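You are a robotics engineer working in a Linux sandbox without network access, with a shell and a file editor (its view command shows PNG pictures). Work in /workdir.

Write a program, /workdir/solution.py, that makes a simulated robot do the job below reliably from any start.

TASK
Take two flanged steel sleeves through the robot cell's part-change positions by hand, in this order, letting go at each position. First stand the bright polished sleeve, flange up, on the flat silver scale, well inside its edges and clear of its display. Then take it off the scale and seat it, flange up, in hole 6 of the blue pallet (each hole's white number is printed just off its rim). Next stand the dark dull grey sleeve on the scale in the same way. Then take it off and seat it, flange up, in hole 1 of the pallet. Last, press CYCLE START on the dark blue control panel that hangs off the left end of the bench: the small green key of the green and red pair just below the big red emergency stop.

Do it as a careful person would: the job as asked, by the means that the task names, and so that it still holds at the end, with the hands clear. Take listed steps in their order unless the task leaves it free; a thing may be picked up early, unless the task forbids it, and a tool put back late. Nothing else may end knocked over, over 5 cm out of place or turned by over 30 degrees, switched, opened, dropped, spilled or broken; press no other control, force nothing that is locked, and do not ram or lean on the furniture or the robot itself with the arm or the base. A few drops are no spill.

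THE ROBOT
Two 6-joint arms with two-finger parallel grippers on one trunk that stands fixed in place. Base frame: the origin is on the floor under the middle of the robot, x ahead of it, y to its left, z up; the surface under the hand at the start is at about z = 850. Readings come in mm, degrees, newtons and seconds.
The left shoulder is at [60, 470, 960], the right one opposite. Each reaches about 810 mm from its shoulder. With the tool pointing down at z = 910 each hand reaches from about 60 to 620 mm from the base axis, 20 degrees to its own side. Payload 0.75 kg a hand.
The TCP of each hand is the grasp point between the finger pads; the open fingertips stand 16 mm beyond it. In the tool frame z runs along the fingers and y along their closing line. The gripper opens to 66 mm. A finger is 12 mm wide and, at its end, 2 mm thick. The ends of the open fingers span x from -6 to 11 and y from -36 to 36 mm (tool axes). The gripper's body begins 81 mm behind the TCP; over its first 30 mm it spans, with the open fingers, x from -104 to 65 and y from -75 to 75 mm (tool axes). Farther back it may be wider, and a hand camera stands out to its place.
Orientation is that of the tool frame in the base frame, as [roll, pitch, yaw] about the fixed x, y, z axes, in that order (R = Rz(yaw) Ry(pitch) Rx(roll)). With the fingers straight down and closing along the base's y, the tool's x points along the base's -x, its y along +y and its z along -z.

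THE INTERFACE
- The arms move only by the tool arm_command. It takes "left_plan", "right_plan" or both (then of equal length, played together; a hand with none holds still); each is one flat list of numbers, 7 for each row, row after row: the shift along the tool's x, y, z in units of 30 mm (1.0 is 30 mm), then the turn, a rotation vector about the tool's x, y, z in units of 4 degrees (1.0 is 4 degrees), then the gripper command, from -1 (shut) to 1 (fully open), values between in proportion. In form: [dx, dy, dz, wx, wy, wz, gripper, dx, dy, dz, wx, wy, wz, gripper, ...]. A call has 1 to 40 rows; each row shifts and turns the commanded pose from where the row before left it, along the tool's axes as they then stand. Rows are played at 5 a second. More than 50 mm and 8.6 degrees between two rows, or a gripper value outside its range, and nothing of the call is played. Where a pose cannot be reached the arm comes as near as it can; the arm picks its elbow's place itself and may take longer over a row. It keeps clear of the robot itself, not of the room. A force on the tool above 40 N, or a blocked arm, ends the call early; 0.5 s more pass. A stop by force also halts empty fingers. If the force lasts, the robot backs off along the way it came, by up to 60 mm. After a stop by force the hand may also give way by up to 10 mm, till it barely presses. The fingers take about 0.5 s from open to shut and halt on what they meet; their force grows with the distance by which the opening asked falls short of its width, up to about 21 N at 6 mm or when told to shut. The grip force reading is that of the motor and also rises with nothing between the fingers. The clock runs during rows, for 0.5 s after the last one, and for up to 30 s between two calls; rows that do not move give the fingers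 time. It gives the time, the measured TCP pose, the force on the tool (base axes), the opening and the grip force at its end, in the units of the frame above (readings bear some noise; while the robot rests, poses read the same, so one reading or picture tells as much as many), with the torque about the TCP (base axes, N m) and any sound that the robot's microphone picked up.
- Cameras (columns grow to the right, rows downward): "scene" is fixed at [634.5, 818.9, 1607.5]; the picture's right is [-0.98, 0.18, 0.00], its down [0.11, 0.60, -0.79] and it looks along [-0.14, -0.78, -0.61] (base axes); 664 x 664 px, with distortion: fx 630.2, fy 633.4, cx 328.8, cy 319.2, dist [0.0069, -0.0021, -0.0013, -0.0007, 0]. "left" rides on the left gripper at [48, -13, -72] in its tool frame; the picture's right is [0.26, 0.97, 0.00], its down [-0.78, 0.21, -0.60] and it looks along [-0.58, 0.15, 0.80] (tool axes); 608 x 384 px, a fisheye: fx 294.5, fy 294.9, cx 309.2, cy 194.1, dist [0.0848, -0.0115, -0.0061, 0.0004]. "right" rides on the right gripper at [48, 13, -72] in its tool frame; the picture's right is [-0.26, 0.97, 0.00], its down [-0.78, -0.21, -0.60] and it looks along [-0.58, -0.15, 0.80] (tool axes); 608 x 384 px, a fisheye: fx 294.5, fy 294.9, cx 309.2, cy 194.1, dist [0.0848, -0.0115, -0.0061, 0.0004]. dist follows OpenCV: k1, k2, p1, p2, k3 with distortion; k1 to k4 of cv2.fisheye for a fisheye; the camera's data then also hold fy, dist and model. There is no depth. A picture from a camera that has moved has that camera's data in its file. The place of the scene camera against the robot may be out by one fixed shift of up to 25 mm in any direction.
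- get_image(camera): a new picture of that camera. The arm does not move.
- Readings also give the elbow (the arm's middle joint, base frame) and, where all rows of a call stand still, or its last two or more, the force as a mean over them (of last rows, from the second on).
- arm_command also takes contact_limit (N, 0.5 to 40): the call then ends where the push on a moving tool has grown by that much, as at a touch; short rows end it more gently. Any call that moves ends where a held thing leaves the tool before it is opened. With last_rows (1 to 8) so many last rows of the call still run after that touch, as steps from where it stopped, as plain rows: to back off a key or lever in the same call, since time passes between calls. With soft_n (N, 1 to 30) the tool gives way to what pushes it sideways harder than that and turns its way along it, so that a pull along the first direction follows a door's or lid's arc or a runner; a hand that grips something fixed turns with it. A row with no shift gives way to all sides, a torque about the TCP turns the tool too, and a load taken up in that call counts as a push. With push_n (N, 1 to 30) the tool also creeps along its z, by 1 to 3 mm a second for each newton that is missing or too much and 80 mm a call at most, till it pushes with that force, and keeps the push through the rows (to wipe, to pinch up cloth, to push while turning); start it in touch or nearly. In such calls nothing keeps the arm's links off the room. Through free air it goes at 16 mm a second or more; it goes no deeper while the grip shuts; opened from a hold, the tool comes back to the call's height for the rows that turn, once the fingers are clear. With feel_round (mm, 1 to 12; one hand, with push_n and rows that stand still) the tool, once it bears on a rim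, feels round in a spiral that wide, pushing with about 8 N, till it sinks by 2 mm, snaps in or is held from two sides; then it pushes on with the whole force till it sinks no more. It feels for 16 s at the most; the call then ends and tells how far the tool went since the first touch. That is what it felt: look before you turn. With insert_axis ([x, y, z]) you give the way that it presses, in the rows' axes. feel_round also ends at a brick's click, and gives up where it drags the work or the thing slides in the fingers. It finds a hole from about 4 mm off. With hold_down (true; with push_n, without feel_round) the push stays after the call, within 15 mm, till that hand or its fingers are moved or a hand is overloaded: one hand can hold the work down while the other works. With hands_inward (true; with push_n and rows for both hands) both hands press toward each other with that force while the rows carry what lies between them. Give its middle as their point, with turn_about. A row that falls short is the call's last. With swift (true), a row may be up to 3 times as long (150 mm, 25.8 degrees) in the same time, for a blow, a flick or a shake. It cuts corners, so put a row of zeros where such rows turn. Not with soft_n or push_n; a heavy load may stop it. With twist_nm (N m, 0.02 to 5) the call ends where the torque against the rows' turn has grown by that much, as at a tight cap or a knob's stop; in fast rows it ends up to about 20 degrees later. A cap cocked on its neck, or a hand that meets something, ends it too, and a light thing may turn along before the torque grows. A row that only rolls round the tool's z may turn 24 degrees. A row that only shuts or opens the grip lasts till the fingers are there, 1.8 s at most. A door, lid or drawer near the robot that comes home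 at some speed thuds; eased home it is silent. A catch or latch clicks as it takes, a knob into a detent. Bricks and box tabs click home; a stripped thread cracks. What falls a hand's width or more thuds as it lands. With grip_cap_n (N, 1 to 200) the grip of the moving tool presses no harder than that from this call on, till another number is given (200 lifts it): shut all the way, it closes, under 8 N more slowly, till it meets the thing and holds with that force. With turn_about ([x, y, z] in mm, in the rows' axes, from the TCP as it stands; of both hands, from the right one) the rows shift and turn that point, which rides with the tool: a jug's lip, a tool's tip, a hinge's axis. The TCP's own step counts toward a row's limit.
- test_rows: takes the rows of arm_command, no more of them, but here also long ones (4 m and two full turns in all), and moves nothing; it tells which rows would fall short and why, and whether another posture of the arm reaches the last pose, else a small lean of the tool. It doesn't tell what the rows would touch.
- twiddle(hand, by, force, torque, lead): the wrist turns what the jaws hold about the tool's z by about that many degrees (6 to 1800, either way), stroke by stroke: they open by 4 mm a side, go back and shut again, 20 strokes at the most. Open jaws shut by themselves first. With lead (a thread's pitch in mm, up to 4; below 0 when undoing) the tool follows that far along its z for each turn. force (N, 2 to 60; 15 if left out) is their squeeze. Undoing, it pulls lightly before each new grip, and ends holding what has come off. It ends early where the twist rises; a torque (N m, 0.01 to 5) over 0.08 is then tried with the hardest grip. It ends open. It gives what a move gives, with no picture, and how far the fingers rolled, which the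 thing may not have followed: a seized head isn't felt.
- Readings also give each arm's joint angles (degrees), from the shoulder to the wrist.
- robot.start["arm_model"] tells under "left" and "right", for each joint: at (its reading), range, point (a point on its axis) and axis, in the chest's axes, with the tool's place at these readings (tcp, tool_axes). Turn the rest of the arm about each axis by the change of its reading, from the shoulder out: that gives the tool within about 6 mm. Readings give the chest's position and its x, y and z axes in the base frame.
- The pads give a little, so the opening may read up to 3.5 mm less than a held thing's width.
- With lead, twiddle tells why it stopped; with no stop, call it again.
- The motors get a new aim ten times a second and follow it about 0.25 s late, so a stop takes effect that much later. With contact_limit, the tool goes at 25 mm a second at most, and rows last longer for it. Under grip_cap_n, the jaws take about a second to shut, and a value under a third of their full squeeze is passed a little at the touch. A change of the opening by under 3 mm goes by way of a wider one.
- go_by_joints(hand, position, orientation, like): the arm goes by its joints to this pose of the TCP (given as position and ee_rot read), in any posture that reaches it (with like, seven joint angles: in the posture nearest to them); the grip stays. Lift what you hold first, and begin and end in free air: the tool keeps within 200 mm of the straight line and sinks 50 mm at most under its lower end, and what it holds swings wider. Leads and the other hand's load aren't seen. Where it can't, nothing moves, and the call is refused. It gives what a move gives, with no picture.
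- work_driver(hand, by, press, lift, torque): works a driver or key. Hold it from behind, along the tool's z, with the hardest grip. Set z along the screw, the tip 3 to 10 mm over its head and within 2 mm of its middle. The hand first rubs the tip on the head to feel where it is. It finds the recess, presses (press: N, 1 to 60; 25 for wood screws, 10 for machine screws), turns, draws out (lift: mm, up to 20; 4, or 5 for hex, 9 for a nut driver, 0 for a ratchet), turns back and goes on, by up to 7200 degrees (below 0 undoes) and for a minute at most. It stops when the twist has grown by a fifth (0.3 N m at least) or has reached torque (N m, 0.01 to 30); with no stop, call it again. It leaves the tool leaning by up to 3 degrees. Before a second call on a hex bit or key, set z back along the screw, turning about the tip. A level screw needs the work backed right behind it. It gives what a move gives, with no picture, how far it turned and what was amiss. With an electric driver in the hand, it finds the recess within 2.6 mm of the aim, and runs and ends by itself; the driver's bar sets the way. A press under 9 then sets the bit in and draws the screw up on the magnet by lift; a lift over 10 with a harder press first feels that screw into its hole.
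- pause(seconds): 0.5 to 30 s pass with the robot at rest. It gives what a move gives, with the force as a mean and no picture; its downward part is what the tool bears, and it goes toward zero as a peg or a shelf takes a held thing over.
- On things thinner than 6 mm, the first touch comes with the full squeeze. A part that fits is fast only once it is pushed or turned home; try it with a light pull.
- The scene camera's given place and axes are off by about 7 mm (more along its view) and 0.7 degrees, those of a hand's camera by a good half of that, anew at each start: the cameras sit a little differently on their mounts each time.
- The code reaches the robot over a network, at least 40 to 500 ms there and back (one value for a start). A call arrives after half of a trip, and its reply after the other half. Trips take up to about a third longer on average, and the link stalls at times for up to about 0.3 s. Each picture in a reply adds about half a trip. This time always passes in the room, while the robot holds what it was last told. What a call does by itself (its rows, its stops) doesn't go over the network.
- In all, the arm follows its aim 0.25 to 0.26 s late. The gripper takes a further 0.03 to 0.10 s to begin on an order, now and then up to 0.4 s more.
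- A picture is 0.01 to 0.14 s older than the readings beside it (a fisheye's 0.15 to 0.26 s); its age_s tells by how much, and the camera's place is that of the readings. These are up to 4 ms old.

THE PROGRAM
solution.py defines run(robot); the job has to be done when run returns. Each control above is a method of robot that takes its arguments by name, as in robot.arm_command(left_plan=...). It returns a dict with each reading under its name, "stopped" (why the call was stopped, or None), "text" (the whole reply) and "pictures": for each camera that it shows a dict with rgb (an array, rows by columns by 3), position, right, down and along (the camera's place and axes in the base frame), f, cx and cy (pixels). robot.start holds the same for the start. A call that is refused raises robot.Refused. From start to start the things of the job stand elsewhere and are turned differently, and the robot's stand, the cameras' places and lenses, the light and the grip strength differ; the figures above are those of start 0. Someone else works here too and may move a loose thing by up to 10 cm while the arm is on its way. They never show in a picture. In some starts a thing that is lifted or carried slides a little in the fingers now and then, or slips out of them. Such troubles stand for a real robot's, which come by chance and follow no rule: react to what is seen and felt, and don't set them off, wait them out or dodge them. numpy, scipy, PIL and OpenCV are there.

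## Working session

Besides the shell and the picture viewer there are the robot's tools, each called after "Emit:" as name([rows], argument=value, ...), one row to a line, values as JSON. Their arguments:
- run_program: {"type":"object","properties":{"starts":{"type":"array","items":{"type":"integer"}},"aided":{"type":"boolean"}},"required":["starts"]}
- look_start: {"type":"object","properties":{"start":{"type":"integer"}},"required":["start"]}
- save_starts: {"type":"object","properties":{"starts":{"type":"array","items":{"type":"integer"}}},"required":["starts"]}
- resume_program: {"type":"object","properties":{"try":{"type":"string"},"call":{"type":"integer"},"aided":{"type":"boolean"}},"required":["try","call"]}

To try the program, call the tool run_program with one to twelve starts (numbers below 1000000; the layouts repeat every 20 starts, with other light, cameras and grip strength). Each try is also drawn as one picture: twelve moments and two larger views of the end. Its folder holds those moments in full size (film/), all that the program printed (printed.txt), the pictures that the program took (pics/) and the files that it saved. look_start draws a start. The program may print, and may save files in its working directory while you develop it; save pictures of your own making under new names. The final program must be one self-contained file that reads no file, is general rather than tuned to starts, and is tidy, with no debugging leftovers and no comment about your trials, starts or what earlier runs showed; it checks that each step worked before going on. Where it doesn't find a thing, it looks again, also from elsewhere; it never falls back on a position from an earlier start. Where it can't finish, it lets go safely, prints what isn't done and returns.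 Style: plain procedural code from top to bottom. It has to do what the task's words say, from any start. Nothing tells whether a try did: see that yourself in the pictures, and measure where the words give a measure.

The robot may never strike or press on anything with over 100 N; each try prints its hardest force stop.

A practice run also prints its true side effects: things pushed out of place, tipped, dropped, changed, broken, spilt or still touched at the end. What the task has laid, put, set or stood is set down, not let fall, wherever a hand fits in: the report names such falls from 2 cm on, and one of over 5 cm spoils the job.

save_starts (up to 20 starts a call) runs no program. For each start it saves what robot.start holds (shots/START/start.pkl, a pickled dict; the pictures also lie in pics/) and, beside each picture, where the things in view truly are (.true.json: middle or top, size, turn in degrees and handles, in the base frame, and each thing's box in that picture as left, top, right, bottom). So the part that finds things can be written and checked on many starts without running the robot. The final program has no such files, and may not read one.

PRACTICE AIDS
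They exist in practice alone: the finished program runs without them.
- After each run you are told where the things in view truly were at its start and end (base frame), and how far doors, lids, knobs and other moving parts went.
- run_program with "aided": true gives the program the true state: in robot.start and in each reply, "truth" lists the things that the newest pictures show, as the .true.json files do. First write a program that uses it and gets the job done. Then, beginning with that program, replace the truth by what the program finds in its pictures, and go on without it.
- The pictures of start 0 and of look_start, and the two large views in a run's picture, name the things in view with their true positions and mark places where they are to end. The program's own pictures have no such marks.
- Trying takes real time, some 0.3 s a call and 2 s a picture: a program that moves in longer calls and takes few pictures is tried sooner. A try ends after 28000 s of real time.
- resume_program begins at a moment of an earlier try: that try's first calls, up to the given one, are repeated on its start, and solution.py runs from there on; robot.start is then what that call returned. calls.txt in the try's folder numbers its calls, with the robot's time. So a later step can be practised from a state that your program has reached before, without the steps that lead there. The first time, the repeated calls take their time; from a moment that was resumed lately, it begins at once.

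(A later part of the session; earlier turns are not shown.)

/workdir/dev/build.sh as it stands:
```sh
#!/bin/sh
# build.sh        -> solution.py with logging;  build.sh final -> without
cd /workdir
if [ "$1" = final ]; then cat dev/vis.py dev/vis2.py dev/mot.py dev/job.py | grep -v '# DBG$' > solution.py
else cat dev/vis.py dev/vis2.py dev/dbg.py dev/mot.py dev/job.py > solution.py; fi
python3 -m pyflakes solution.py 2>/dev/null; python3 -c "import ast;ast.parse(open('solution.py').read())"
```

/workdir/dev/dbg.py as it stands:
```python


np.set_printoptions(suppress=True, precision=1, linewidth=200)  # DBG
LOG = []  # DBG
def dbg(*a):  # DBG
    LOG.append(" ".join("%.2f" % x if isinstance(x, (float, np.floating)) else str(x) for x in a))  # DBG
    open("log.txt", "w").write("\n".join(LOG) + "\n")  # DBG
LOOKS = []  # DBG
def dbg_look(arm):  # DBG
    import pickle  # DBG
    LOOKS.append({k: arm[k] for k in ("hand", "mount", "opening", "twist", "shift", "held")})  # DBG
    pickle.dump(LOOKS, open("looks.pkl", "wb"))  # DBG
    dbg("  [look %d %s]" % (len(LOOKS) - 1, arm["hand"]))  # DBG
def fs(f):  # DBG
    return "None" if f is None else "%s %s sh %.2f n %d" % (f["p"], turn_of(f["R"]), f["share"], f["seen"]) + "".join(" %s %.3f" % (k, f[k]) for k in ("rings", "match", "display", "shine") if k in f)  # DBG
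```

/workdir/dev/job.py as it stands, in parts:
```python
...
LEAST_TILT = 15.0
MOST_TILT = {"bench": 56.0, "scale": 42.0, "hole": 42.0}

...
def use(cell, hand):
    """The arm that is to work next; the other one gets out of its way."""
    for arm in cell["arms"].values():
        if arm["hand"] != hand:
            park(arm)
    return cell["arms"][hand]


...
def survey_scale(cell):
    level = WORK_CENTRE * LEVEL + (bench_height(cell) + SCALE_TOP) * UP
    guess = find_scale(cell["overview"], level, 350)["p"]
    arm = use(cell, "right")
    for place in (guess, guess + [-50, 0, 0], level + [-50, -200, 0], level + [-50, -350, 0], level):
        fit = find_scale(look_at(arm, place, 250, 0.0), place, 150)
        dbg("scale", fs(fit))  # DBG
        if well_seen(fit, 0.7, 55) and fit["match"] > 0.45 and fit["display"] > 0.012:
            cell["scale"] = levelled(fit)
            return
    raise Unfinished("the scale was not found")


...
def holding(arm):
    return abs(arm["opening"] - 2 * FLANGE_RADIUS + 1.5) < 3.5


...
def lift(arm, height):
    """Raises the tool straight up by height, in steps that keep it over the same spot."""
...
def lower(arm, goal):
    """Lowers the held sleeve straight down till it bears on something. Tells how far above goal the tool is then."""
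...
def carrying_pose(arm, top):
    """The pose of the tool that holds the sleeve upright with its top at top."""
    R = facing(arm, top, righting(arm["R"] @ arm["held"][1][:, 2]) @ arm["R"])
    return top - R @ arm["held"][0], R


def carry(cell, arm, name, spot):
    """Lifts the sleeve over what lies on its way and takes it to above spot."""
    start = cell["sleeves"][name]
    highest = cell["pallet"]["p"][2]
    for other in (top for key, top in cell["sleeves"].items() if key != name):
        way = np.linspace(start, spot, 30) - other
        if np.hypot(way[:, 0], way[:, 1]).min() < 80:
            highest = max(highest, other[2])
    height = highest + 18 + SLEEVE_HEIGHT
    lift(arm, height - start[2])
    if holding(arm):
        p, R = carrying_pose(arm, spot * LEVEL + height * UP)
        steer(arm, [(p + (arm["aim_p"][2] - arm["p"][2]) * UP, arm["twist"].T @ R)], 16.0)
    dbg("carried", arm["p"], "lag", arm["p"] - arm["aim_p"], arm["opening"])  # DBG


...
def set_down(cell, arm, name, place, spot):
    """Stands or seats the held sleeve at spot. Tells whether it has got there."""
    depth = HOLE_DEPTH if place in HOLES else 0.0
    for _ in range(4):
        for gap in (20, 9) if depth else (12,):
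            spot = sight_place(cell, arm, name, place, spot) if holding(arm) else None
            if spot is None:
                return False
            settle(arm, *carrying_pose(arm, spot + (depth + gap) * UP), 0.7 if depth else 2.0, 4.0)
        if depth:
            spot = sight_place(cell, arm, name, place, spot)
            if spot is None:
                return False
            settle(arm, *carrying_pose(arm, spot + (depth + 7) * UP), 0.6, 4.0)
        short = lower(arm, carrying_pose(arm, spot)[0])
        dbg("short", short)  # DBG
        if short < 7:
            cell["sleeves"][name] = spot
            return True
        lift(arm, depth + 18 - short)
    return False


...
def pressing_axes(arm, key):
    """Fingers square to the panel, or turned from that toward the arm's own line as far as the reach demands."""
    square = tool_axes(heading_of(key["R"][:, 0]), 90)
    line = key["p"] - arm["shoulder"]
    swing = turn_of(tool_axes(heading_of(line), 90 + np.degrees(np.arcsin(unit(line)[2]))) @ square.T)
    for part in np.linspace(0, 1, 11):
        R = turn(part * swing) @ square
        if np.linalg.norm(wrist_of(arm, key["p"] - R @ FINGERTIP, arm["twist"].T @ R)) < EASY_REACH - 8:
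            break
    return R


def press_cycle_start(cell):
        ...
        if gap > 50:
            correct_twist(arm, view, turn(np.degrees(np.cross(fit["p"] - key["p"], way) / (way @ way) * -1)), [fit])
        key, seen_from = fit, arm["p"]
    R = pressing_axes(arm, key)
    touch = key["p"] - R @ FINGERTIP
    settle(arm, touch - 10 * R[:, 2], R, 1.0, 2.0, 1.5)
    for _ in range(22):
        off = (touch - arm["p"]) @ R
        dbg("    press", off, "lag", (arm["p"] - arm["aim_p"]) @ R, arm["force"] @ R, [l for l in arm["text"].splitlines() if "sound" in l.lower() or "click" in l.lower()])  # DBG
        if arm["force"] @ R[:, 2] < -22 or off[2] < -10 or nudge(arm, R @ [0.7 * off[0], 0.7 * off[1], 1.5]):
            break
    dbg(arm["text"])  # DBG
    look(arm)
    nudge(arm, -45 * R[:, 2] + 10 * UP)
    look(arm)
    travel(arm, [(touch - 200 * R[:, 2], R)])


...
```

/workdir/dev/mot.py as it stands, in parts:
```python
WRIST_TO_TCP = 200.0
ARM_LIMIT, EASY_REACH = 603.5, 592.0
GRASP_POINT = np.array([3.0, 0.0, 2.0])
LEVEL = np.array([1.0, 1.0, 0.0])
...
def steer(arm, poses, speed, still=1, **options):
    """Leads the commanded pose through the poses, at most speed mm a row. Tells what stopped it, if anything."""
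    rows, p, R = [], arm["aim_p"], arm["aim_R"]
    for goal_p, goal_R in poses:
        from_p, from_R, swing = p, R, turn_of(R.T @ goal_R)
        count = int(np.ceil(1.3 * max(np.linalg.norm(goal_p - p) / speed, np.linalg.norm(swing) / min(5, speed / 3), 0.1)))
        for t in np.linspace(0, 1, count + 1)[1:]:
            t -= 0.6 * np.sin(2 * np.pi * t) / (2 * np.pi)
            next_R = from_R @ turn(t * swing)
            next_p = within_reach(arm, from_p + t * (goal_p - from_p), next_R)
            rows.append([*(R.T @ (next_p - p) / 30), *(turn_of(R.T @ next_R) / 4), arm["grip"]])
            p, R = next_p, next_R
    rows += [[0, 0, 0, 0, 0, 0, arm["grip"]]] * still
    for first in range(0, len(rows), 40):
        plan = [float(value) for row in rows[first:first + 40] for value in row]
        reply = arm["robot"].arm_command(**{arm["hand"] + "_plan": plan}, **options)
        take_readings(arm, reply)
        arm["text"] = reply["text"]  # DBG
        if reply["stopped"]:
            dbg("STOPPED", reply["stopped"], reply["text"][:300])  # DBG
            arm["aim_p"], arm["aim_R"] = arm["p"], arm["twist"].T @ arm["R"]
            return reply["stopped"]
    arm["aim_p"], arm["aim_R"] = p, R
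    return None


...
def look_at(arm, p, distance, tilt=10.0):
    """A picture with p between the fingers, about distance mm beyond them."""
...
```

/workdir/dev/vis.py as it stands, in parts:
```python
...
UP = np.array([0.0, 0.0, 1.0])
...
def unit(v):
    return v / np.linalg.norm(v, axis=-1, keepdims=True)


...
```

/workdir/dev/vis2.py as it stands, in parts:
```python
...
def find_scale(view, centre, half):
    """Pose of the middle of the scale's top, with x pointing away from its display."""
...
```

```bash
cd /workdir && ls runs/006_start0; cut -c1-170 runs/006_start0/log.txt | sed 's/  */ /g; s/\[ /[/g' | grep -v '^ \[look' | awk '/ lift/{n++; if(n%3!=1) next} {print}' | head -150
```

```text
calls.txt
film
film.png
log.txt
looks.pkl
pics
printed.txt
solution.py
pallet scene [352.9 63.7 871.3] [0.1 -0.1 -0.8] sh 1.00 n 276
pallet right [351.8 41.4 879.6] [0. -0.2 1.7] sh 0.94 n 248
scale [359.8 -189.1 868.3] [-0.3 -1.4 179.2] sh 1.00 n 79 match 0.694 display 0.001
scale [359.8 -189.6 868.6] [0.1 -0. -0.8] sh 0.96 n 100 match 0.752 display 0.034
twist right [-0. 0.2 -2.5] shift [0. 0. 0.]
pallet left [351.1 44.9 878.7] [0.9 0.2 -2.9] sh 0.94 n 269
twist left [-0.9 -0.2 2.1] shift [-1.2 -3.1 -0.1]
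 flange [483.5 114.9 904.7] [-0.9 -0. -0. ] sh 0.92 n 236 rings 0.834 shine 0.619
 flange [629.1 92.4 910. ] [0.2 -1.5 0.2] sh 0.88 n 235 rings 0.796 shine -0.248
 flange [483.3 123.5 911.9] [0.2 1.5 -0.1] sh 0.75 n 236 rings 0.810 shine 0.023
 flange [628.1 95.8 909.4] [0.4 -0.2 0.1] sh 0.76 n 235 rings 0.598 shine -0.452
contrast 1.34
PLAN polished [483.3 123.5 911.9] bench -> 66.69 left 35.00 scale [348.2 -156.4 930.6]
 sight [485.1 124.6 909.3] [0.7 -0.5 0. ] sh 0.83 n 236 off [1.8 1.2 -2.6]
 settled 2 [0.4 -1.4 3.3] lag [-1.1 1.2 0. ]
 sight [484.3 123.3 909.5] [0.1 -0.1 0.4] sh 0.95 n 237 off [-0. -0.3 0.2]
 settled 5 [0.8 0.4 0.6] lag [-0.3 1.5 -2.1]
grasp off [-0.7 0.8 -0.3] True
opening 57.10
 lift [0. 0. 50.] lag [-0.3 1.5 -2.2] [2. -1.6 5.3] 57.10
 lift [1.2 -1.1 45.3] lag [-3.6 4.7 -21.5] [-7. 6.7 -9.4] 57.10
 lift [0.1 0. 34.5] lag [-3.3 4.7 -34.7] [0.1 0.9 -15.1] 57.10
 lift [-0.9 0.9 11.1] lag [-1.5 2.9 -35.3] [0.5 -0.5 -14.5] 57.10
carried [346.7 -147.6 972.8] lag [2.1 2.7 -18.6] 57.10
 held [346.6 -145.9 976.6] [0.9 -0.6 -24.9] sh 0.97 n 200 tool [-1.6 0.4 -3.8]
 place scale [364.3 -189.2 869.6] [-0.3 -0.3 -0.3] sh 1.00 n 44 off [4.4 0.4 1. ]
 settled 3 [-0.6 -0.2 -0.4] lag [-0.4 1.7 -25. ]
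 lower [-0.6 -0.2 -12.4] lag [-0.4 1.7 -25. ] [-9.6 20.5 -8.6] 57.10
 lower [-0.9 0.5 -11.6] lag [0.2 1. -21.8] [5.2 -9.9 -0.1] 57.10
 lower [-0.6 0.2 1.2] lag [0.4 1. -30.6] [13.6 -28.4 2.4] 57.10
 lower [-0.4 0.5 1.5] lag [0.5 0.6 -26.9] [14.4 -29.7 4.2] 57.10
 lower [-0.1 0.1 2. ] lag [0.5 0.6 -23.4] [14.8 -31.4 5.3] 56.70
 lower [-0.1 0.2 2. ] lag [0.5 0.5 -19.4] [13.5 -30.3 6.3] 56.70
 lower [-0.1 0.3 2. ] lag [0.5 0.2 -15.4] [13.7 -27.9 7.6] 56.70
 lower [0. 0.6 2.1] lag [0.5 -0.3 -11.5] [12.2 -25.5 8.9] 57.20
 lower [0.1 1.1 2.2] lag [0.4 -1.2 -7.6] [11.4 -24.7 10. ] 57.10
 lower [0.2 1. 2.3] lag [0.2 -1.8 -3.7] [10.4 -24.1 11. ] 56.50
 lower [0.3 0.8 2.4] lag [-0.1 -2.2 0.2] [10.4 -23.5 12. ] 56.50
 lower [0.1 0.7 2.5] lag [-0.1 -2.6 4.1] [10.4 -23.3 12.6] 56.50
 lower [-0.1 1.2 2.7] lag [0. -3.6 7.9] [8.3 -19.4 14.3] 56.60
short -2.67
 sight [353. -155.1 929.4] [-0.5 -0.6 0. ] sh 0.79 n 236 off [0.9 0.7 -2. ]
NOW polished [352.3 -154.6 928.9] scale
PLAN polished [352.3 -154.6 928.9] scale -> 25.00 right 15.00 6 [311.5 -37.3 919.5]
 sight [350.4 -154.4 929.3] [-0.2 -0.5 -0. ] sh 0.67 n 225 off [-2. 0.2 0.3]
 settled 2 [0.6 -0.3 1.8] lag [0.5 -0.2 1.3]
 sight [349.8 -153.8 928.6] [0.3 0.3 0.1] sh 0.91 n 238 off [0.3 0.2 -0.7]
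 settled 2 [-0.2 -0.3 -0.6] lag [0.7 -0.2 4. ]
grasp off [0.5 -0. 0.5] True
opening 55.70
 lift [1.3 1.6 30.7] lag [-0.6 -1.5 -4.1] [-6.4 -5.1 -3.9] 55.90
 lift [0. 0.7 15.5] lag [-1.6 -5. -12.9] [-4.9 -6.4 -10.3] 55.70
 lift [0.5 -0.5 1.9] lag [-2.7 -2.8 -23.3] [0.1 0.2 -14.7] 55.70
carried [311.8 -38.9 970.8] lag [-1.1 -4. -9.4] 55.70
 held [311. -41.4 974.3] [-0.7 0.2 12.4] sh 0.93 n 219 tool [1.6 -0.3 -3.6]
 place 6 [352.1 39.5 880.4] [-0.3 0.5 -1. ] sh 0.81 n 86 off [-0.4 -0.7 0.9]
 NOT settled [0.5 -0.6 1.8] [0. -0.2 0.1] lag [-1.3 -3.3 -13.2]
 held [311.3 -37.2 961.5] [-0. 0. 12.4] sh 0.90 n 219 tool [1.6 -0.3 -3.6]
 place 6 [352.5 39.9 881.7] [-0.1 0.3 -1.2] sh 0.89 n 98 off [-0.4 -0.1 0.6]
 settled 2 [-0.1 0.6 -1.7] lag [-0.3 -1. -4.1]
 held [311.5 -38.4 954.3] [0. -0.6 11.9] sh 0.91 n 219 tool [1.6 -0.3 -3.6]
 place 6 [352.6 39.9 881.6] [0. -0.1 -1.2] sh 0.93 n 104 off [-0.3 -0. -0.4]
 NOT settled [-0.3 -0.9 0.3] [-0. -0. 0.2] lag [1.1 -2.4 -9.2]
 lower [-0.3 -0.9 -28.7] lag [1.1 -2.4 -9.2] [0.5 -0.4 -3.7] 55.70
 lower [-0.3 -0.8 -26.9] lag [1.3 -1.9 -7. ] [3.3 6.3 1.9] 55.70
 lower [-0.2 -0.6 -24. ] lag [1.4 -1.6 -5.9] [3.1 4.1 1.9] 55.70
 lower [0.5 -0.1 -20.5] lag [0.8 -1.8 -5.4] [2.8 3.8 1.5] 55.70
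 lower [0.5 -0.1 -17.9] lag [0.5 -1.7 -4. ] [2.1 4.4 1.1] 55.70
 lower [0.4 0.1 -14.7] lag [0.3 -1.8 -3.2] [1.1 3.6 2. ] 55.70
 lower [0.3 -0.2 -10.8] lag [0.2 -1.5 -3.1] [1.6 3.3 2.5] 55.70
 lower [0.3 -0.1 -7.6] lag [0. -1.5 -2.3] [0.9 3. 2.9] 55.70
 lower [0.4 -0.2 -4.3] lag [-0.2 -1.3 -1.6] [0.5 2.7 2.7] 55.70
 lower [0.1 -0.4 0.3] lag [-0.2 -1. -2.2] [1.2 2.8 2.7] 55.70
 lower [-0.4 -1.3 2. ] lag [0.3 0.2 0.1] [1.5 4.9 9.1] 55.70
 lower [-0.6 -1.7 2. ] lag [0.7 1.4 4.1] [4.1 10. 13.6] 55.70
 lower [-1. -2. 1.9] lag [1.5 2.7 8.2] [3.9 8.8 16.2] 55.70
short -1.87
 sight [312.9 -36.4 919.5] [0.5 -0.9 -0. ] sh 0.67 n 237 off [2.1 0.8 -2. ]
NOW polished [311.7 -37. 919.3] 6
PLAN dull [628.1 95.8 909.4] bench -> 75.69 left 36.00 scale [352.4 -156.1 931.6]
 sight [627.7 98.9 908.6] [0.6 0.7 0.3] sh 0.79 n 219 off [-0.3 3.1 -0.7]
 settled 3 [-0.8 -1.3 2.9] lag [1.1 -0.5 -5.5]
 sight [628.2 96.3 916.8] [-2.4 -2.6 0.4] sh 0.31 n 235 off [-0.7 -1.6 7.4]
pallet scene [352.7 40.8 880.1] [0.1 -0.1 -0.8] sh 0.83 n 276
pallet right [351.3 39.1 879.3] [-0.3 0.3 -0.8] sh 0.88 n 259
scale [360.3 -189.3 868.8] [-0.6 -0.4 179.3] sh 0.97 n 87 match 0.726 display 0.000
scale [360. -189.7 869. ] [-0.2 0.2 -0.7] sh 0.92 n 113 match 0.764 display 0.033
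twist right [0.1 0.2 -2.4] shift [0. 0. 0.]
pallet left [350.3 37.6 880.8] [-0.8 0.8 -0.8] sh 0.91 n 263
twist left [-0.9 -0.5 2.1] shift [-1.6 -3.4 -0.8]
 flange [574.5 16.1 909.8] [-0. -1. 0.1] sh 0.93 n 236 rings 0.768 shine -0.252
 flange [312.6 -31.8 923.5] [-0.9 -1.2 -0.2] sh 0.86 n 239 rings 0.757 shine 0.283
 flange [576.6 22.2 910.1] [0.7 -0.3 -0.2] sh 0.78 n 235 rings 0.817 shine -0.437
 flange [313.8 -37.4 919.9] [-1.3 1.3 -0.1] sh 0.66 n 235 rings 0.803 shine 0.169
contrast -1.14
PLAN dull [576.6 22.2 910.1] bench -> 75.69 left 36.00 scale [348.4 -156.5 931. ]
 sight [577.1 22.9 909.5] [0.7 -0.7 -0. ] sh 0.77 n 221 off [0.4 0.7 -0.6]
 settled 2 [-1.4 -1.2 0.6] lag [1.3 0.3 -1.7]
 sight [575.9 21.4 909.4] [0. -0.2 -0.4] sh 0.89 n 236 off [-0. -0.3 -0. ]
 settled 2 [-0.7 -0. 0.1] lag [0.8 2.5 -5.3]
grasp off [0.4 -0.5 -0.4] True
opening 57.10
 lift [0.7 -0.6 44.9] lag [-0.8 2.9 -16.2] [-25.8 23.7 -7.9] 57.00
 lift [0.6 0.8 26.5] lag [-1.7 1.5 -21.8] [-23. 20.1 -9.7] 57.00
 lift [-0.8 1.3 -2.1] lag [-1.1 -0.8 -17.2] [-28.2 23.2 -10.4] 57.00
STOPPED stopped in row 7 (left hand): the force on the tool passed its limit at 40 N (the readings are from after the stop); the commanded pose is now the measured one ti
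left_position: [550.9, 4.8, 925.1]
left_ee_rot: [178.2, 30.5, 133.2]
left_wrist_force: [-25.3, 23.4, -8.9]
left_ft_torque: [-0.3, -0.29, -0.01]
left_grip_width: 57.0
left_finger_force: 21.0
left_joint angles: [43.5, 52.8, 0.0, 36.7, -0.2, 60.1, -2.7]
left_elbow: [260.4, 280.6, 1093.4]
ri
carried [549.3 1.4 924.3] lag [0. 0. 0.] 57.00
 held [549.1 4.2 927.7] [2. 2.6 -3.1] sh 0.92 n 201 tool [-0.8 0.3 -3.8]
 place scale [364.5 -186.2 868.7] [-0. 0. -0.4] sh 0.96 n 24 off [4.5 3.5 -0.3]
```

```bash
cd /workdir && python3 - <<'E'
s=open('dev/mot.py').read()
s=s.replace("ARM_LIMIT, EASY_REACH = 603.5, 592.0","ARM_LIMIT, EASY_REACH = 586.0, 575.0")
s=s.replace('''        arm["text"] = reply["text"]  # DBG\n''','''        dbg_call(arm, reply, p, R)  # DBG\n''')
s=s.replace('''dbg("STOPPED", reply["stopped"], reply["text"][:300])''','''dbg("STOPPED", reply["stopped"][:90], arm["p"], arm["force"])''')
open('dev/mot.py','w').write(s)
s=open('dev/dbg.py').read()
s+='''CALLS = []  # DBG
def dbg_call(arm, reply, p, R):  # DBG
    import pickle  # DBG
    arm["text"] = reply["text"]  # DBG
    h = arm["hand"]  # DBG
    CALLS.append(dict(hand=h, q=reply[h + "_joint angles"], F=arm["force"], held=arm["held"] is not None, p=arm["p"] - arm["shift"], aim=p - arm["shift"], aim_R=R, t=reply["time"], stopped=reply["stopped"], line=len(LOG)))  # DBG
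    pickle.dump(CALLS, open("calls.pkl", "wb"))  # DBG
    for l in reply["text"].splitlines():  # DBG
        if any(w in l.lower() for w in ("sound", "heard", "click", "thud")): dbg("SOUND", l[:200])  # DBG
'''
open('dev/dbg.py','w').write(s)
s=open('dev/job.py').read()
s=s.replace('{"bench": 56.0, "scale": 42.0, "hole": 42.0}','{"bench": 60.0, "scale": 45.0, "hole": 45.0}')
s=s.replace('''    for place in (guess, guess + [-50, 0, 0], level + [-50, -200, 0], level + [-50, -350, 0], level):
        fit = find_scale(look_at(arm, place, 250, 0.0), place, 150)
''','''    for place in (guess, guess + [-50, 0, 0], level + [-50, -200, 0], level + [-50, -350, 0], level):
        nearer = place + 55 * unit((arm["shoulder"] - place) * LEVEL)
        fit = find_scale(look_at(arm, nearer, 250, 0.0), place, 150)
''')
s=s.replace('''    lift(arm, height - start[2])
    if holding(arm):
        p, R = carrying_pose(arm, spot * LEVEL + height * UP)
        steer(arm, [(p + (arm["aim_p"][2] - arm["p"][2]) * UP, arm["twist"].T @ R)], 16.0)
''','''    for speed in (16.0, 10.0, 6.0):
        p, R = carrying_pose(arm, spot * LEVEL + height * UP)
        lift(arm, p[2] - arm["p"][2])
        if not holding(arm) or not steer(arm, [(p + (arm["aim_p"][2] - arm["p"][2]) * UP, arm["twist"].T @ R)], speed):
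            break
''')
s=s.replace('0.7 if depth else 2.0, 4.0)','1.0 if depth else 2.0, 4.0)').replace('* UP), 0.6, 4.0)','* UP), 0.8, 4.0, tries=4)')
s=s.replace(''', [l for l in arm["text"].splitlines() if "sound" in l.lower() or "click" in l.lower()])''',')')
s=s.replace('''if arm["force"] @ R[:, 2] < -22 or off[2] < -10 or nudge''','''if (arm["force"] @ R[:, 2] < -30 and off[2] < 0) or off[2] < -10 or nudge''')
s=s.replace('EASY_REACH - 8:','EASY_REACH:')
s=s.replace('''    dbg(arm["text"])  # DBG\n''','')
open('dev/job.py','w').write(s)
E
cat > dev/lg.sh <<'E'
#!/bin/sh
# lg.sh dir [pattern-to-drop]
cut -c1-190 $1/log.txt | sed 's/  */ /g; s/\[ /[/g' | grep -Ev "${2:-^ \[look|lift|lower| settled}"
E
chmod +x dev/lg.sh; dev/build.sh
```

```text
(no output)
```

Emit:
run_program(starts=[0,9,8])

```text
start 0: the program ran to its end; ended at 284 s after 150 calls; force stops 3, the hardest at 40 N; side effects: raw is still touched; picture: runs/007_start0/film.png
truly, at the start (base frame, mm): polished sleeve middle [483.0, 124.0, 881.0], turned -126.0 degrees; bench scale pan top [379.0, -190.0, 868.0], turned -90.0 degrees; pallet nest 6 top [311.0, -38.0, 858.0], turned -90.0 degrees; dull sleeve middle [627.0, 99.0, 881.0], turned -159.0 degrees; pallet nest 1 top [391.0, 118.0, 858.0], turned -90.0 degrees; cycle start key middle [830.0, 374.0, 1118.0], slid to -0.0 (shut 0.0, open 2.0); bench scale tare button middle [275.0, -245.0, 869.0], slid to -0.0 (shut 0.0, open 2.0); path clear button middle [590.0, -488.0, 916.0], slid to -0.0 (shut 0.0, open 4.0); path selector middle [605.0, -435.0, 919.0], turned to 40.0 degrees (shut 0.0, open 120.0); fixture key middle [537.0, -240.0, 941.0], turned -90.0 degrees; touch pad five middle [585.0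, -340.0, 911.0], slid to -0.0 (shut 0.0, open 5.0); plain spare fixture key middle [521.0, -240.0, 909.0], turned to 0.0 degrees (shut 0.0, open 80.0); bench scale middle [361.0, -190.0, 859.0], turned -90.0 degrees
truly, at the end (base frame, mm): polished sleeve middle [312.0, -38.0, 889.0], turned -135.0 degrees; bench scale pan top [379.0, -190.0, 868.0], turned -90.0 degrees; pallet nest 6 top [311.0, -38.0, 858.0], turned -90.0 degrees; dull sleeve middle [560.0, 47.0, 907.0], turned -165.0 degrees; pallet nest 1 top [391.0, 118.0, 858.0], turned -90.0 degrees; cycle start key middle [830.0, 374.0, 1118.0], slid to -0.0 (shut 0.0, open 2.0); touch pad one middle [595.0, -140.0, 921.0], slid to -0.0 (shut 0.0, open 5.0); sponge middle [740.0, 100.0, 866.0]; parts pallet middle [351.0, 40.0, 865.0], turned -90.0 degrees; touch pad two middle [735.0, -150.0, 1021.0], slid to -0.0 (shut 0.0, open 5.0); fixture key middle [537.0, -240.0, 941.0], turned -90.0 degrees; plain spare fixture key middle [521.0, -240.0, 909.0], turned to 0.0 degrees (shut 0.0, open 80.0); touch pad three middle [635.0, -240.0, 961.0], slid to -0.0 (shut 0.0, open 5.0); bench scale middle [361.0, -190.0, 859.0], turned -90.0 degrees; bench scale tare button middle [275.0, -245.0, 869.0], slid to -0.0 (shut 0.0, open 2.0); left bench drawer middle [463.0, -233.0, 703.0], slid to 0.0 (shut 0.0, open 400.0)
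truly, parts that move: cycle start key slides from 0 (shut) to 2 (open) mm: -0 at the start, -0 to -0 on the way, -0 at the end; bench scale tare button slides from 0 (shut) to 2 (open) mm: -0 at the start, -0 to -0 on the way, -0 at the end; path clear button slides from 0 (shut) to 4 (open) mm: -0 at the start, -0 to -0 on the way, -0 at the end; path selector turns from 0 (shut) to 120 (open) degrees: 40 at the start, 40 to 40 on the way, 40 at the end; touch pad five slides from 0 (shut) to 5 (open) mm: -0 at the start, -0 to -0 on the way, -0 at the end; plain spare fixture key turns from 0 (shut) to 80 (open) degrees: 0 at the start, 0 to 0 on the way, 0 at the end; touch pad one slides from 0 (shut) to 5 (open) mm: -0 at the start, -0 to -0 on the way, -0 at the end; touch pad three slides from 0 (shut) to 5 (open) mm: -0 at the start, -0 to -0 on the way, -0 at the end
Not done: set down failed

start 9: the program ran to its end; ended at 74 s after 32 calls; force stops 0; side effects: done is still touched; picture: runs/007_start9/film.png
truly, at the start (base frame, mm): polished sleeve middle [380.0, 174.0, 889.0], turned -90.0 degrees; bench scale pan top [368.0, -134.0, 868.0], turned -90.0 degrees; pallet nest 6 top [300.0, 18.0, 858.0], turned -90.0 degrees; dull sleeve middle [489.0, 110.0, 881.0], turned 146.0 degrees; pallet nest 1 top [380.0, 174.0, 858.0], turned -90.0 degrees; cycle start key middle [780.0, 374.0, 1118.0], slid to -0.0 (shut 0.0, open 2.0); path clear button middle [540.0, -488.0, 916.0], slid to -0.0 (shut 0.0, open 4.0); path selector middle [555.0, -435.0, 919.0], turned to 40.0 degrees (shut 0.0, open 120.0); fixture key middle [487.0, -240.0, 941.0], turned -90.0 degrees; touch pad five middle [535.0, -340.0, 911.0],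 slid to -0.0 (shut 0.0, open 5.0); fixture key ring middle [471.0, -240.0, 930.0], turned to 0.0 degrees (shut 0.0, open 360.0); fixture key switch middle [501.0, -240.0, 941.0], turned to -0.0 degrees (shut 0.0, open 90.0); plain spare fixture key middle [471.0, -240.0, 909.0], turned to 0.0 degrees (shut 0.0, open 80.0); bench scale tare button middle [264.0, -189.0, 869.0], slid to -0.0 (shut 0.0, open 2.0); touch pad six middle [655.0, -360.0, 991.0], slid to -0.0 (shut 0.0, open 5.0); parts pallet middle [340.0, 96.0, 865.0], turned -90.0 degrees
truly, at the end (base frame, mm): polished sleeve middle [358.0, -98.0, 938.0], turned -109.0 degrees; bench scale pan top [368.0, -134.0, 868.0], turned -90.0 degrees; pallet nest 6 top [300.0, 18.0, 858.0], turned -90.0 degrees; dull sleeve middle [489.0, 110.0, 881.0], turned 146.0 degrees; cycle start key middle [780.0, 374.0, 1118.0], slid to -0.0 (shut 0.0, open 2.0); bench scale middle [350.0, -134.0, 859.0], turned -90.0 degrees; bench scale tare button middle [264.0, -189.0, 869.0], slid to -0.0 (shut 0.0, open 2.0); fixture key ring middle [471.0, -240.0, 930.0], turned to 0.0 degrees (shut 0.0, open 360.0); fixture key middle [487.0, -240.0, 941.0], turned -90.0 degrees; plain spare fixture key middle [471.0, -240.0, 909.0], turned to 0.0 degrees (shut 0.0, open 80.0); touch pad one middle [545.0, -140.0, 921.0], slid to -0.0 (shut 0.0, open 5.0); fixture key switch middle [501.0, -240.0, 941.0], turned to -0.0 degrees (shut 0.0, open 90.0); parts pallet middle [340.0, 96.0, 865.0], turned -90.0 degrees; touch pad three middle [585.0, -240.0, 961.0], slid to -0.0 (shut 0.0, open 5.0); left bench drawer middle [413.0, -233.0, 703.0], slid to 0.0 (shut 0.0, open 400.0); touch pad five middle [535.0, -340.0, 911.0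], slid to -0.0 (shut 0.0, open 5.0)
truly, parts that move: cycle start key slides from 0 (shut) to 2 (open) mm: -0 at the start, -0 to -0 on the way, -0 at the end; path clear button slides from 0 (shut) to 4 (open) mm: -0 at the start, -0 to -0 on the way, -0 at the end; path selector turns from 0 (shut) to 120 (open) degrees: 40 at the start, 40 to 40 on the way, 40 at the end; touch pad five slides from 0 (shut) to 5 (open) mm: -0 at the start, -0 to -0 on the way, -0 at the end; fixture key ring turns from 0 (shut) to 360 (open) degrees: 0 at the start, 0 to 0 on the way, 0 at the end; fixture key switch turns from 0 (shut) to 90 (open) degrees: -0 at the start, -0 to -0 on the way, -0 at the end; plain spare fixture key turns from 0 (shut) to 80 (open) degrees: 0 at the start, 0 to 0 on the way, 0 at the end; bench scale tare button slides from 0 (shut) to 2 (open) mm: -0 at the start, -0 to -0 on the way, -0 at the end
Not done: set down failed

start 8: the program ran to its end; ended at 216 s after 98 calls; force stops 1, the hardest at 40 N; side effects: done is still touched; picture: runs/007_start8/film.png
truly, at the start (base frame, mm): polished sleeve middle [428.0, 177.0, 881.0], turned 76.0 degrees; bench scale pan top [418.0, -254.0, 868.0], turned -90.0 degrees; pallet nest 6 top [350.0, -102.0, 858.0], turned -90.0 degrees; dull sleeve middle [618.0, -24.0, 881.0], turned 148.0 degrees; pallet nest 1 top [430.0, 54.0, 858.0], turned -90.0 degrees; cycle start key middle [830.0, 374.0, 1118.0], slid to -0.0 (shut 0.0, open 2.0); bench scale tare button middle [314.0, -309.0, 869.0], slid to -0.0 (shut 0.0, open 2.0); path clear button middle [590.0, -488.0, 916.0], slid to -0.0 (shut 0.0, open 4.0); bench scale middle [400.0, -254.0, 859.0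], turned -90.0 degrees; path selector middle [605.0, -435.0, 919.0], turned to 40.0 degrees (shut 0.0, open 120.0); fixture key middle [537.0, -240.0, 941.0], turned -90.0 degrees; touch pad five middle [585.0, -340.0, 911.0], slid to -0.0 (shut 0.0, open 5.0); plain spare fixture key middle [521.0, -240.0, 909.0], turned to 0.0 degrees (shut 0.0, open 80.0)
truly, at the end (base frame, mm): polished sleeve middle [426.0, -238.0, 935.0], turned 31.0 degrees; bench scale pan top [418.0, -254.0, 868.0], turned -90.0 degrees; pallet nest 6 top [350.0, -103.0, 858.0], turned -90.0 degrees; dull sleeve middle [618.0, -24.0, 881.0], turned 148.0 degrees; pallet nest 1 top [430.0, 53.0, 858.0], turned -90.0 degrees; cycle start key middle [830.0, 374.0, 1118.0], slid to -0.0 (shut 0.0, open 2.0); bench scale middle [400.0, -254.0, 859.0], turned -90.0 degrees; fixture key ring middle [521.0, -240.0, 930.0], turned to 0.0 degrees (shut 0.0, open 360.0); plain spare fixture key middle [521.0, -240.0, 909.0], turned to 0.0 degrees (shut 0.0, open 80.0); fixture key middle [537.0, -240.0, 941.0], turned -90.0 degrees; fixture key switch middle [551.0, -240.0, 941.0], turned to -0.0 degrees (shut 0.0, open 90.0); bench scale tare button middle [314.0, -309.0, 869.0], slid to -0.0 (shut 0.0, open 2.0); touch pad five middle [585.0, -340.0, 911.0], slid to -0.0 (shut 0.0, open 5.0); touch pad one middle [595.0, -140.0, 921.0], slid to -0.0 (shut 0.0, open 5.0); touch pad three middle [635.0, -240.0, 961.0], slid to -0.0 (shut 0.0, open 5.0); parts pallet middle [390.0, -25.0, 865.0], turned -90.0 degrees
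truly, parts that move: cycle start key slides from 0 (shut) to 2 (open) mm: -0 at the start, -0 to -0 on the way, -0 at the end; bench scale tare button slides from 0 (shut) to 2 (open) mm: -0 at the start, -0 to -0 on the way, -0 at the end; path clear button slides from 0 (shut) to 4 (open) mm: -0 at the start, -0 to -0 on the way, -0 at the end; path selector turns from 0 (shut) to 120 (open) degrees: 40 at the start, 40 to 40 on the way, 40 at the end; touch pad five slides from 0 (shut) to 5 (open) mm: -0 at the start, -0 to -0 on the way, -0 at the end; plain spare fixture key turns from 0 (shut) to 80 (open) degrees: 0 at the start, 0 to 0 on the way, 0 at the end; touch pad one slides from 0 (shut) to 5 (open) mm: -0 at the start, -0 to -0 on the way, -0 at the end; touch pad three slides from 0 (shut) to 5 (open) mm: -0 at the start, -0 to -0 on the way, -0 at the end
Not done: set down failed
```

```bash
cd /workdir && for s in 0 9 8; do echo == $s; dev/lg.sh runs/007_start$s '^ \[look|lift|lower| settled|flange|^pallet|^scale|^twist|grasp off|opening' | grep -E 'PLAN|STOP|place|NOT|short|SOUND' | cut -c1-200; done
cat > dev/fr.py <<'E'
import pickle,sys,numpy as np
np.set_printoptions(suppress=True,precision=1,linewidth=200)
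for d in sys.argv[1:]:
    C=pickle.load(open(d+'/calls.pkl','rb')); print(d)
    for h in ('left','right'):
        o=[]
        for lo,hi in ((0,28),(28,32),(32,36),(36,42),(42,50),(50,70),(70,180)):
            F=[np.linalg.norm(c['F']) for c in C if c['hand']==h and lo<=c['q'][3]<hi and not c['stopped']]
            o.append('%d-%d: %s'%(lo,hi,'%.0f(%d)'%(max(F),len(F)) if F else '-'))
        print(' ',h,'  '.join(o))
    for c in C:
        if c['stopped']: print('  stop',c['hand'],c['held'],np.array(c['q']),c['F'])
E
python3 dev/fr.py runs/007_start{0,9,8}
```

```text
== 0
PLAN polished [483.6 123. 912.3] bench -> 72.69 left 41.00 scale [348.3 -156.4 930.7]
PLAN polished [503.8 54.7 911.6] bench -> 72.69 left 41.00 scale [348.5 -156.2 931.5]
 place scale [362.6 -188.5 870. ] [-0.1 -0.3 -0.4] sh 1.00 n 49 off [2.6 0.9 0.5]
short -2.40
PLAN polished [351. -154.9 928.9] scale -> 25.00 right 15.00 6 [311.6 -37.1 920.3]
 place 6 [351.8 39.3 880. ] [-0.3 0.5 -0.8] sh 0.77 n 83 off [-0.9 -1.1 -0.3]
 place 6 [352.3 39.7 881.4] [-0.1 0.3 -0.9] sh 0.88 n 102 off [-0.2 -0.1 0.6]
 place 6 [353.3 40.4 880.4] [0.3 -0.5 -0.8] sh 1.00 n 89 off [0.6 0.5 -1.3]
short -0.40
PLAN dull [629.1 99.1 910.5] bench -> 84.69 left 41.00 scale [350.8 -155.4 932. ]
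STOPPED stopped in row 3 (left hand): the force on the tool passed its limit at 40 N (the readings [625.7 92.9 950.2] [-16.7 10.5 -5.1]
STOPPED stopped in row 12 (left hand): the force on the tool passed its limit at 40 N (the reading [593.4 67. 920.7] [-2.8 0.2 -3.7]
STOPPED stopped in row 17 (left hand): the force on the tool passed its limit at 40 N (the reading [565.2 42. 932.1] [-10.4 7.1 -5.3]
 place scale [365.3 -188.5 870. ] [0. 0. -0.2] sh 1.00 n 7 off [2.6 -0. -0. ]
== 9
PLAN polished [378.1 179.3 922.8] 1 -> 57.44 left 27.00 scale [355.4 -96.8 934.9]
 place scale [350.3 -123.1 876.6] [0.5 -0.1 -2. ] sh 0.56 n 34 off [-2. 6.8 3.7]
== 8
PLAN polished [431.2 174.2 911.4] bench -> 93.00 left 15.00 bench [320. 140. 909.8]
short -0.40
PLAN polished [321. 140. 909.2] bench -> 68.00 right 33.00 scale [417.4 -252.4 932.3]
PLAN polished [322.5 140. 910.4] bench -> 68.00 right 33.00 scale [417. -252.1 932.1]
STOPPED stopped in row 3 (right hand): the force on the tool passed its limit at 40 N (the reading [322.4 130.5 922.9] [6.1 12.2 1.1]
runs/007_start0
  left 0-28: -  28-32: -  32-36: -  36-42: 37(1)  42-50: 32(18)  50-70: 30(28)  70-180: 21(30)
  right 0-28: -  28-32: -  32-36: -  36-42: -  42-50: -  50-70: 27(2)  70-180: 23(40)
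  stop left True [33.4 46.4  0.  46.4 -0.2 49.8 -2.8] [-16.7  10.5  -5.1]
  stop left True [36.8 46.2  0.  51.2  0.  48.3 -2.6] [-2.8  0.2 -3.7]
  stop left True [40.  46.3  0.  47.9 -0.2 54.5 -2.4] [-10.4   7.1  -5.3]
runs/007_start9
  left 0-28: -  28-32: -  32-36: -  36-42: 13(1)  42-50: -  50-70: 26(1)  70-180: 19(17)
  right 0-28: -  28-32: -  32-36: -  36-42: -  42-50: -  50-70: 23(1)  70-180: 19(2)
runs/007_start8
  left 0-28: -  28-32: -  32-36: -  36-42: -  42-50: 28(2)  50-70: 26(2)  70-180: 21(32)
  right 0-28: -  28-32: -  32-36: -  36-42: 38(6)  42-50: 35(18)  50-70: 27(8)  70-180: 19(6)
  stop right True [66.4 49.9  0.  41.1  0.2 63.   4.3] [ 6.1 12.2  1.1]
```

```bash
cd /workdir && cat dev/kin.py; grep -n -i -E "force|joint" runs/007_start0/calls.txt | head -3 | cut -c1-300; cat > dev/fr2.py <<'E'
import pickle,sys,numpy as np
import matplotlib; matplotlib.use('Agg'); import matplotlib.pyplot as plt
np.set_printoptions(suppress=True,precision=1,linewidth=200)
def planar(p,R,sh):
    w=p-200*R[:,2]-sh; r=np.hypot(*w[:2]); d=np.hypot(r,w[2]); L1,L2=305.8,300.
    e=np.pi-np.arccos(np.clip((L1*L1+L2*L2-d*d)/(2*L1*L2),-1,1)); a=np.arctan2(w[2],r)+np.arccos(np.clip((L1*L1+d*d-L2*L2)/(2*L1*d),-1,1))
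    return np.degrees([np.arctan2(w[1],w[0]),a,e])
rows=[]
for k,d in enumerate(sys.argv[1:]):
    for c in pickle.load(open(d+'/calls.pkl','rb')):
        if c['stopped']: continue
        sh=np.array([60,470 if c['hand']=='left' else -470,960.]); q=np.array(c['q'])
        qc=planar(c['aim'],c['aim_R'],sh)
        rows.append([k,c['hand']=='left',c['held'],*q,*qc,*c['F']])
A=np.array(rows,float); q=A[:,3:10]; qc=A[:,10:13]; F=A[:,13:]
print('const',np.median(qc[:,1]+q[:,1]),np.median(qc[:,2]-q[:,3]),np.median(qc[:,0]+q[:,0]))
E
python3 dev/fr2.py runs/007_start{0,9,8}; python3 -c "
import pickle,numpy as np
d=pickle.load(open('/workdir/shots/0/start.pkl','rb'))['arm_model']['left']
for k,v in d.items(): print(k,np.round(v,2).tolist())"
```

```text
from geo import *
def fk(m,q):
    p=np.array(m['tcp'],float); R=np.array(m['tool_axes'],float).T
    for j in range(6,-1,-1):
        if j==2: continue
        a=np.array(m['axis'][j],float); G=Rot.from_rotvec(a/np.linalg.norm(a)*np.radians(q[j]-m['at'][j])).as_matrix(); o=np.array(m['point'][j])
        p=o+G@(p-o); R=G@R
    return p+[0,0,960],R
def ik(m,p,R,q0):
    q=np.array(q0,float); I=[0,1,3,4,5,6]
    def f(z):
        q[I]=z; a,B=fk(m,q); return np.r_[a-p,200*Rot.from_matrix(B@R.T).as_rotvec()]
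    q[I]=least_squares(f,q[I]).x; return q
at [-0.02, -19.28, 0.0, 90.81, -0.06, 108.76, -0.22]
range [[-175.0, 175.0], [-104.0, 70.0], [0.0, 0.0], [2.0, 178.0], [-175.0, 175.0], [-105.0, 126.0], [-175.0, 175.0]]
point [[60.0, 470.0, -48.0], [60.0, 470.0, 0.0], [60.0, 470.0, 0.0], [17.1, 470.0, 302.8], [206.8, 470.1, 366.2], [301.7, 470.1, 397.9], [301.2, 470.2, 293.2]]
axis [[0.0, 0.0, -1.0], [-0.0, 1.0, 0.0], [0.0, 0.0, 0.0], [-0.0, 1.0, 0.0], [-0.95, -0.0, -0.32], [-0.0, 1.0, 0.0], [0.0, -0.0, 1.0]]Traceback (most recent call last):
  File "/workdir/dev/fr2.py", line 2, in <module>
    import matplotlib; matplotlib.use('Agg'); import matplotlib.pyplot as plt
    ^^^^^^^^^^^^^^^^^
ModuleNotFoundError: No module named 'matplotlib'
Traceback (most recent call last):
  File "<string>", line 4, in <module>
    for k,v in d.items(): print(k,np.round(v,2).tolist())
                                  ~~~~~~~~^^^^^
numpy._core._exceptions._UFuncOutputCastingError: Cannot cast ufunc 'multiply' output from dtype('float64') to dtype('bool') with casting rule 'same_kind'
```

```bash
cd /workdir && sed -i '/matplotlib/d' dev/fr2.py && cat >> dev/fr2.py <<'E'
c2=np.median(qc[:,1]+q[:,1]); c4=np.median(qc[:,2]-q[:,3])
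a=np.radians(82-q[:,1]+16.1) if 0 else np.radians(98.06-19.28-q[:,1]); e=np.radians(q[:,3]+ (98.06-18.5-90.81))
out=np.c_[np.cos(np.radians(qc[:,0])),np.sin(np.radians(qc[:,0]))]; Fr=(F[:,:2]*out).sum(1); Fz=F[:,2]; Ft=out[:,0]*F[:,1]-out[:,1]*F[:,0]
f=np.c_[300*np.cos(a-e),300*np.sin(a-e)]; w=f+np.c_[305.8*np.cos(a),305.8*np.sin(a)]
t2=(w[:,0]*Fz-w[:,1]*Fr)/1e3; t4=(f[:,0]*Fz-f[:,1]*Fr)/1e3
d2=np.degrees(a)-qc[:,1]; d4=-(np.degrees(e)-qc[:,2])   # measured minus commanded, positive = up
import cv2
im=np.full((420,1260,3),255,np.uint8)
def plot(k,x,y,xr,yr):
    X=lambda v:int(k*420+10+400*(v-xr[0])/(xr[1]-xr[0])); Y=lambda v:int(410-400*(v-yr[0])/(yr[1]-yr[0]))
    for v in range(int(xr[0]),int(xr[1])+1): cv2.line(im,(X(v),10),(X(v),410),(0,0,0) if v==0 else (220,220,220))
    for v in range(int(yr[0]),int(yr[1])+1): cv2.line(im,(k*420+10,Y(v)),(k*420+410,Y(v)),(0,0,0) if v==0 else (220,220,220))
    for i in range(len(x)): cv2.circle(im,(X(x[i]),Y(y[i])),2,(0,0,255) if A[i,2] else (255,0,0),-1 if A[i,1] else 1)
plot(0,d2,t2,(-4,2),(-10,8)); plot(1,d4,t4,(-3,3),(-6,6)); plot(2,t2,t4,(-10,8),(-6,6))
cv2.imwrite('dev/z.png',im)
E
python3 dev/fr2.py runs/007_start{0,9,8}
```

```text
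const 79.53836972070735 -11.32593845608815 0.18106387574194827
```

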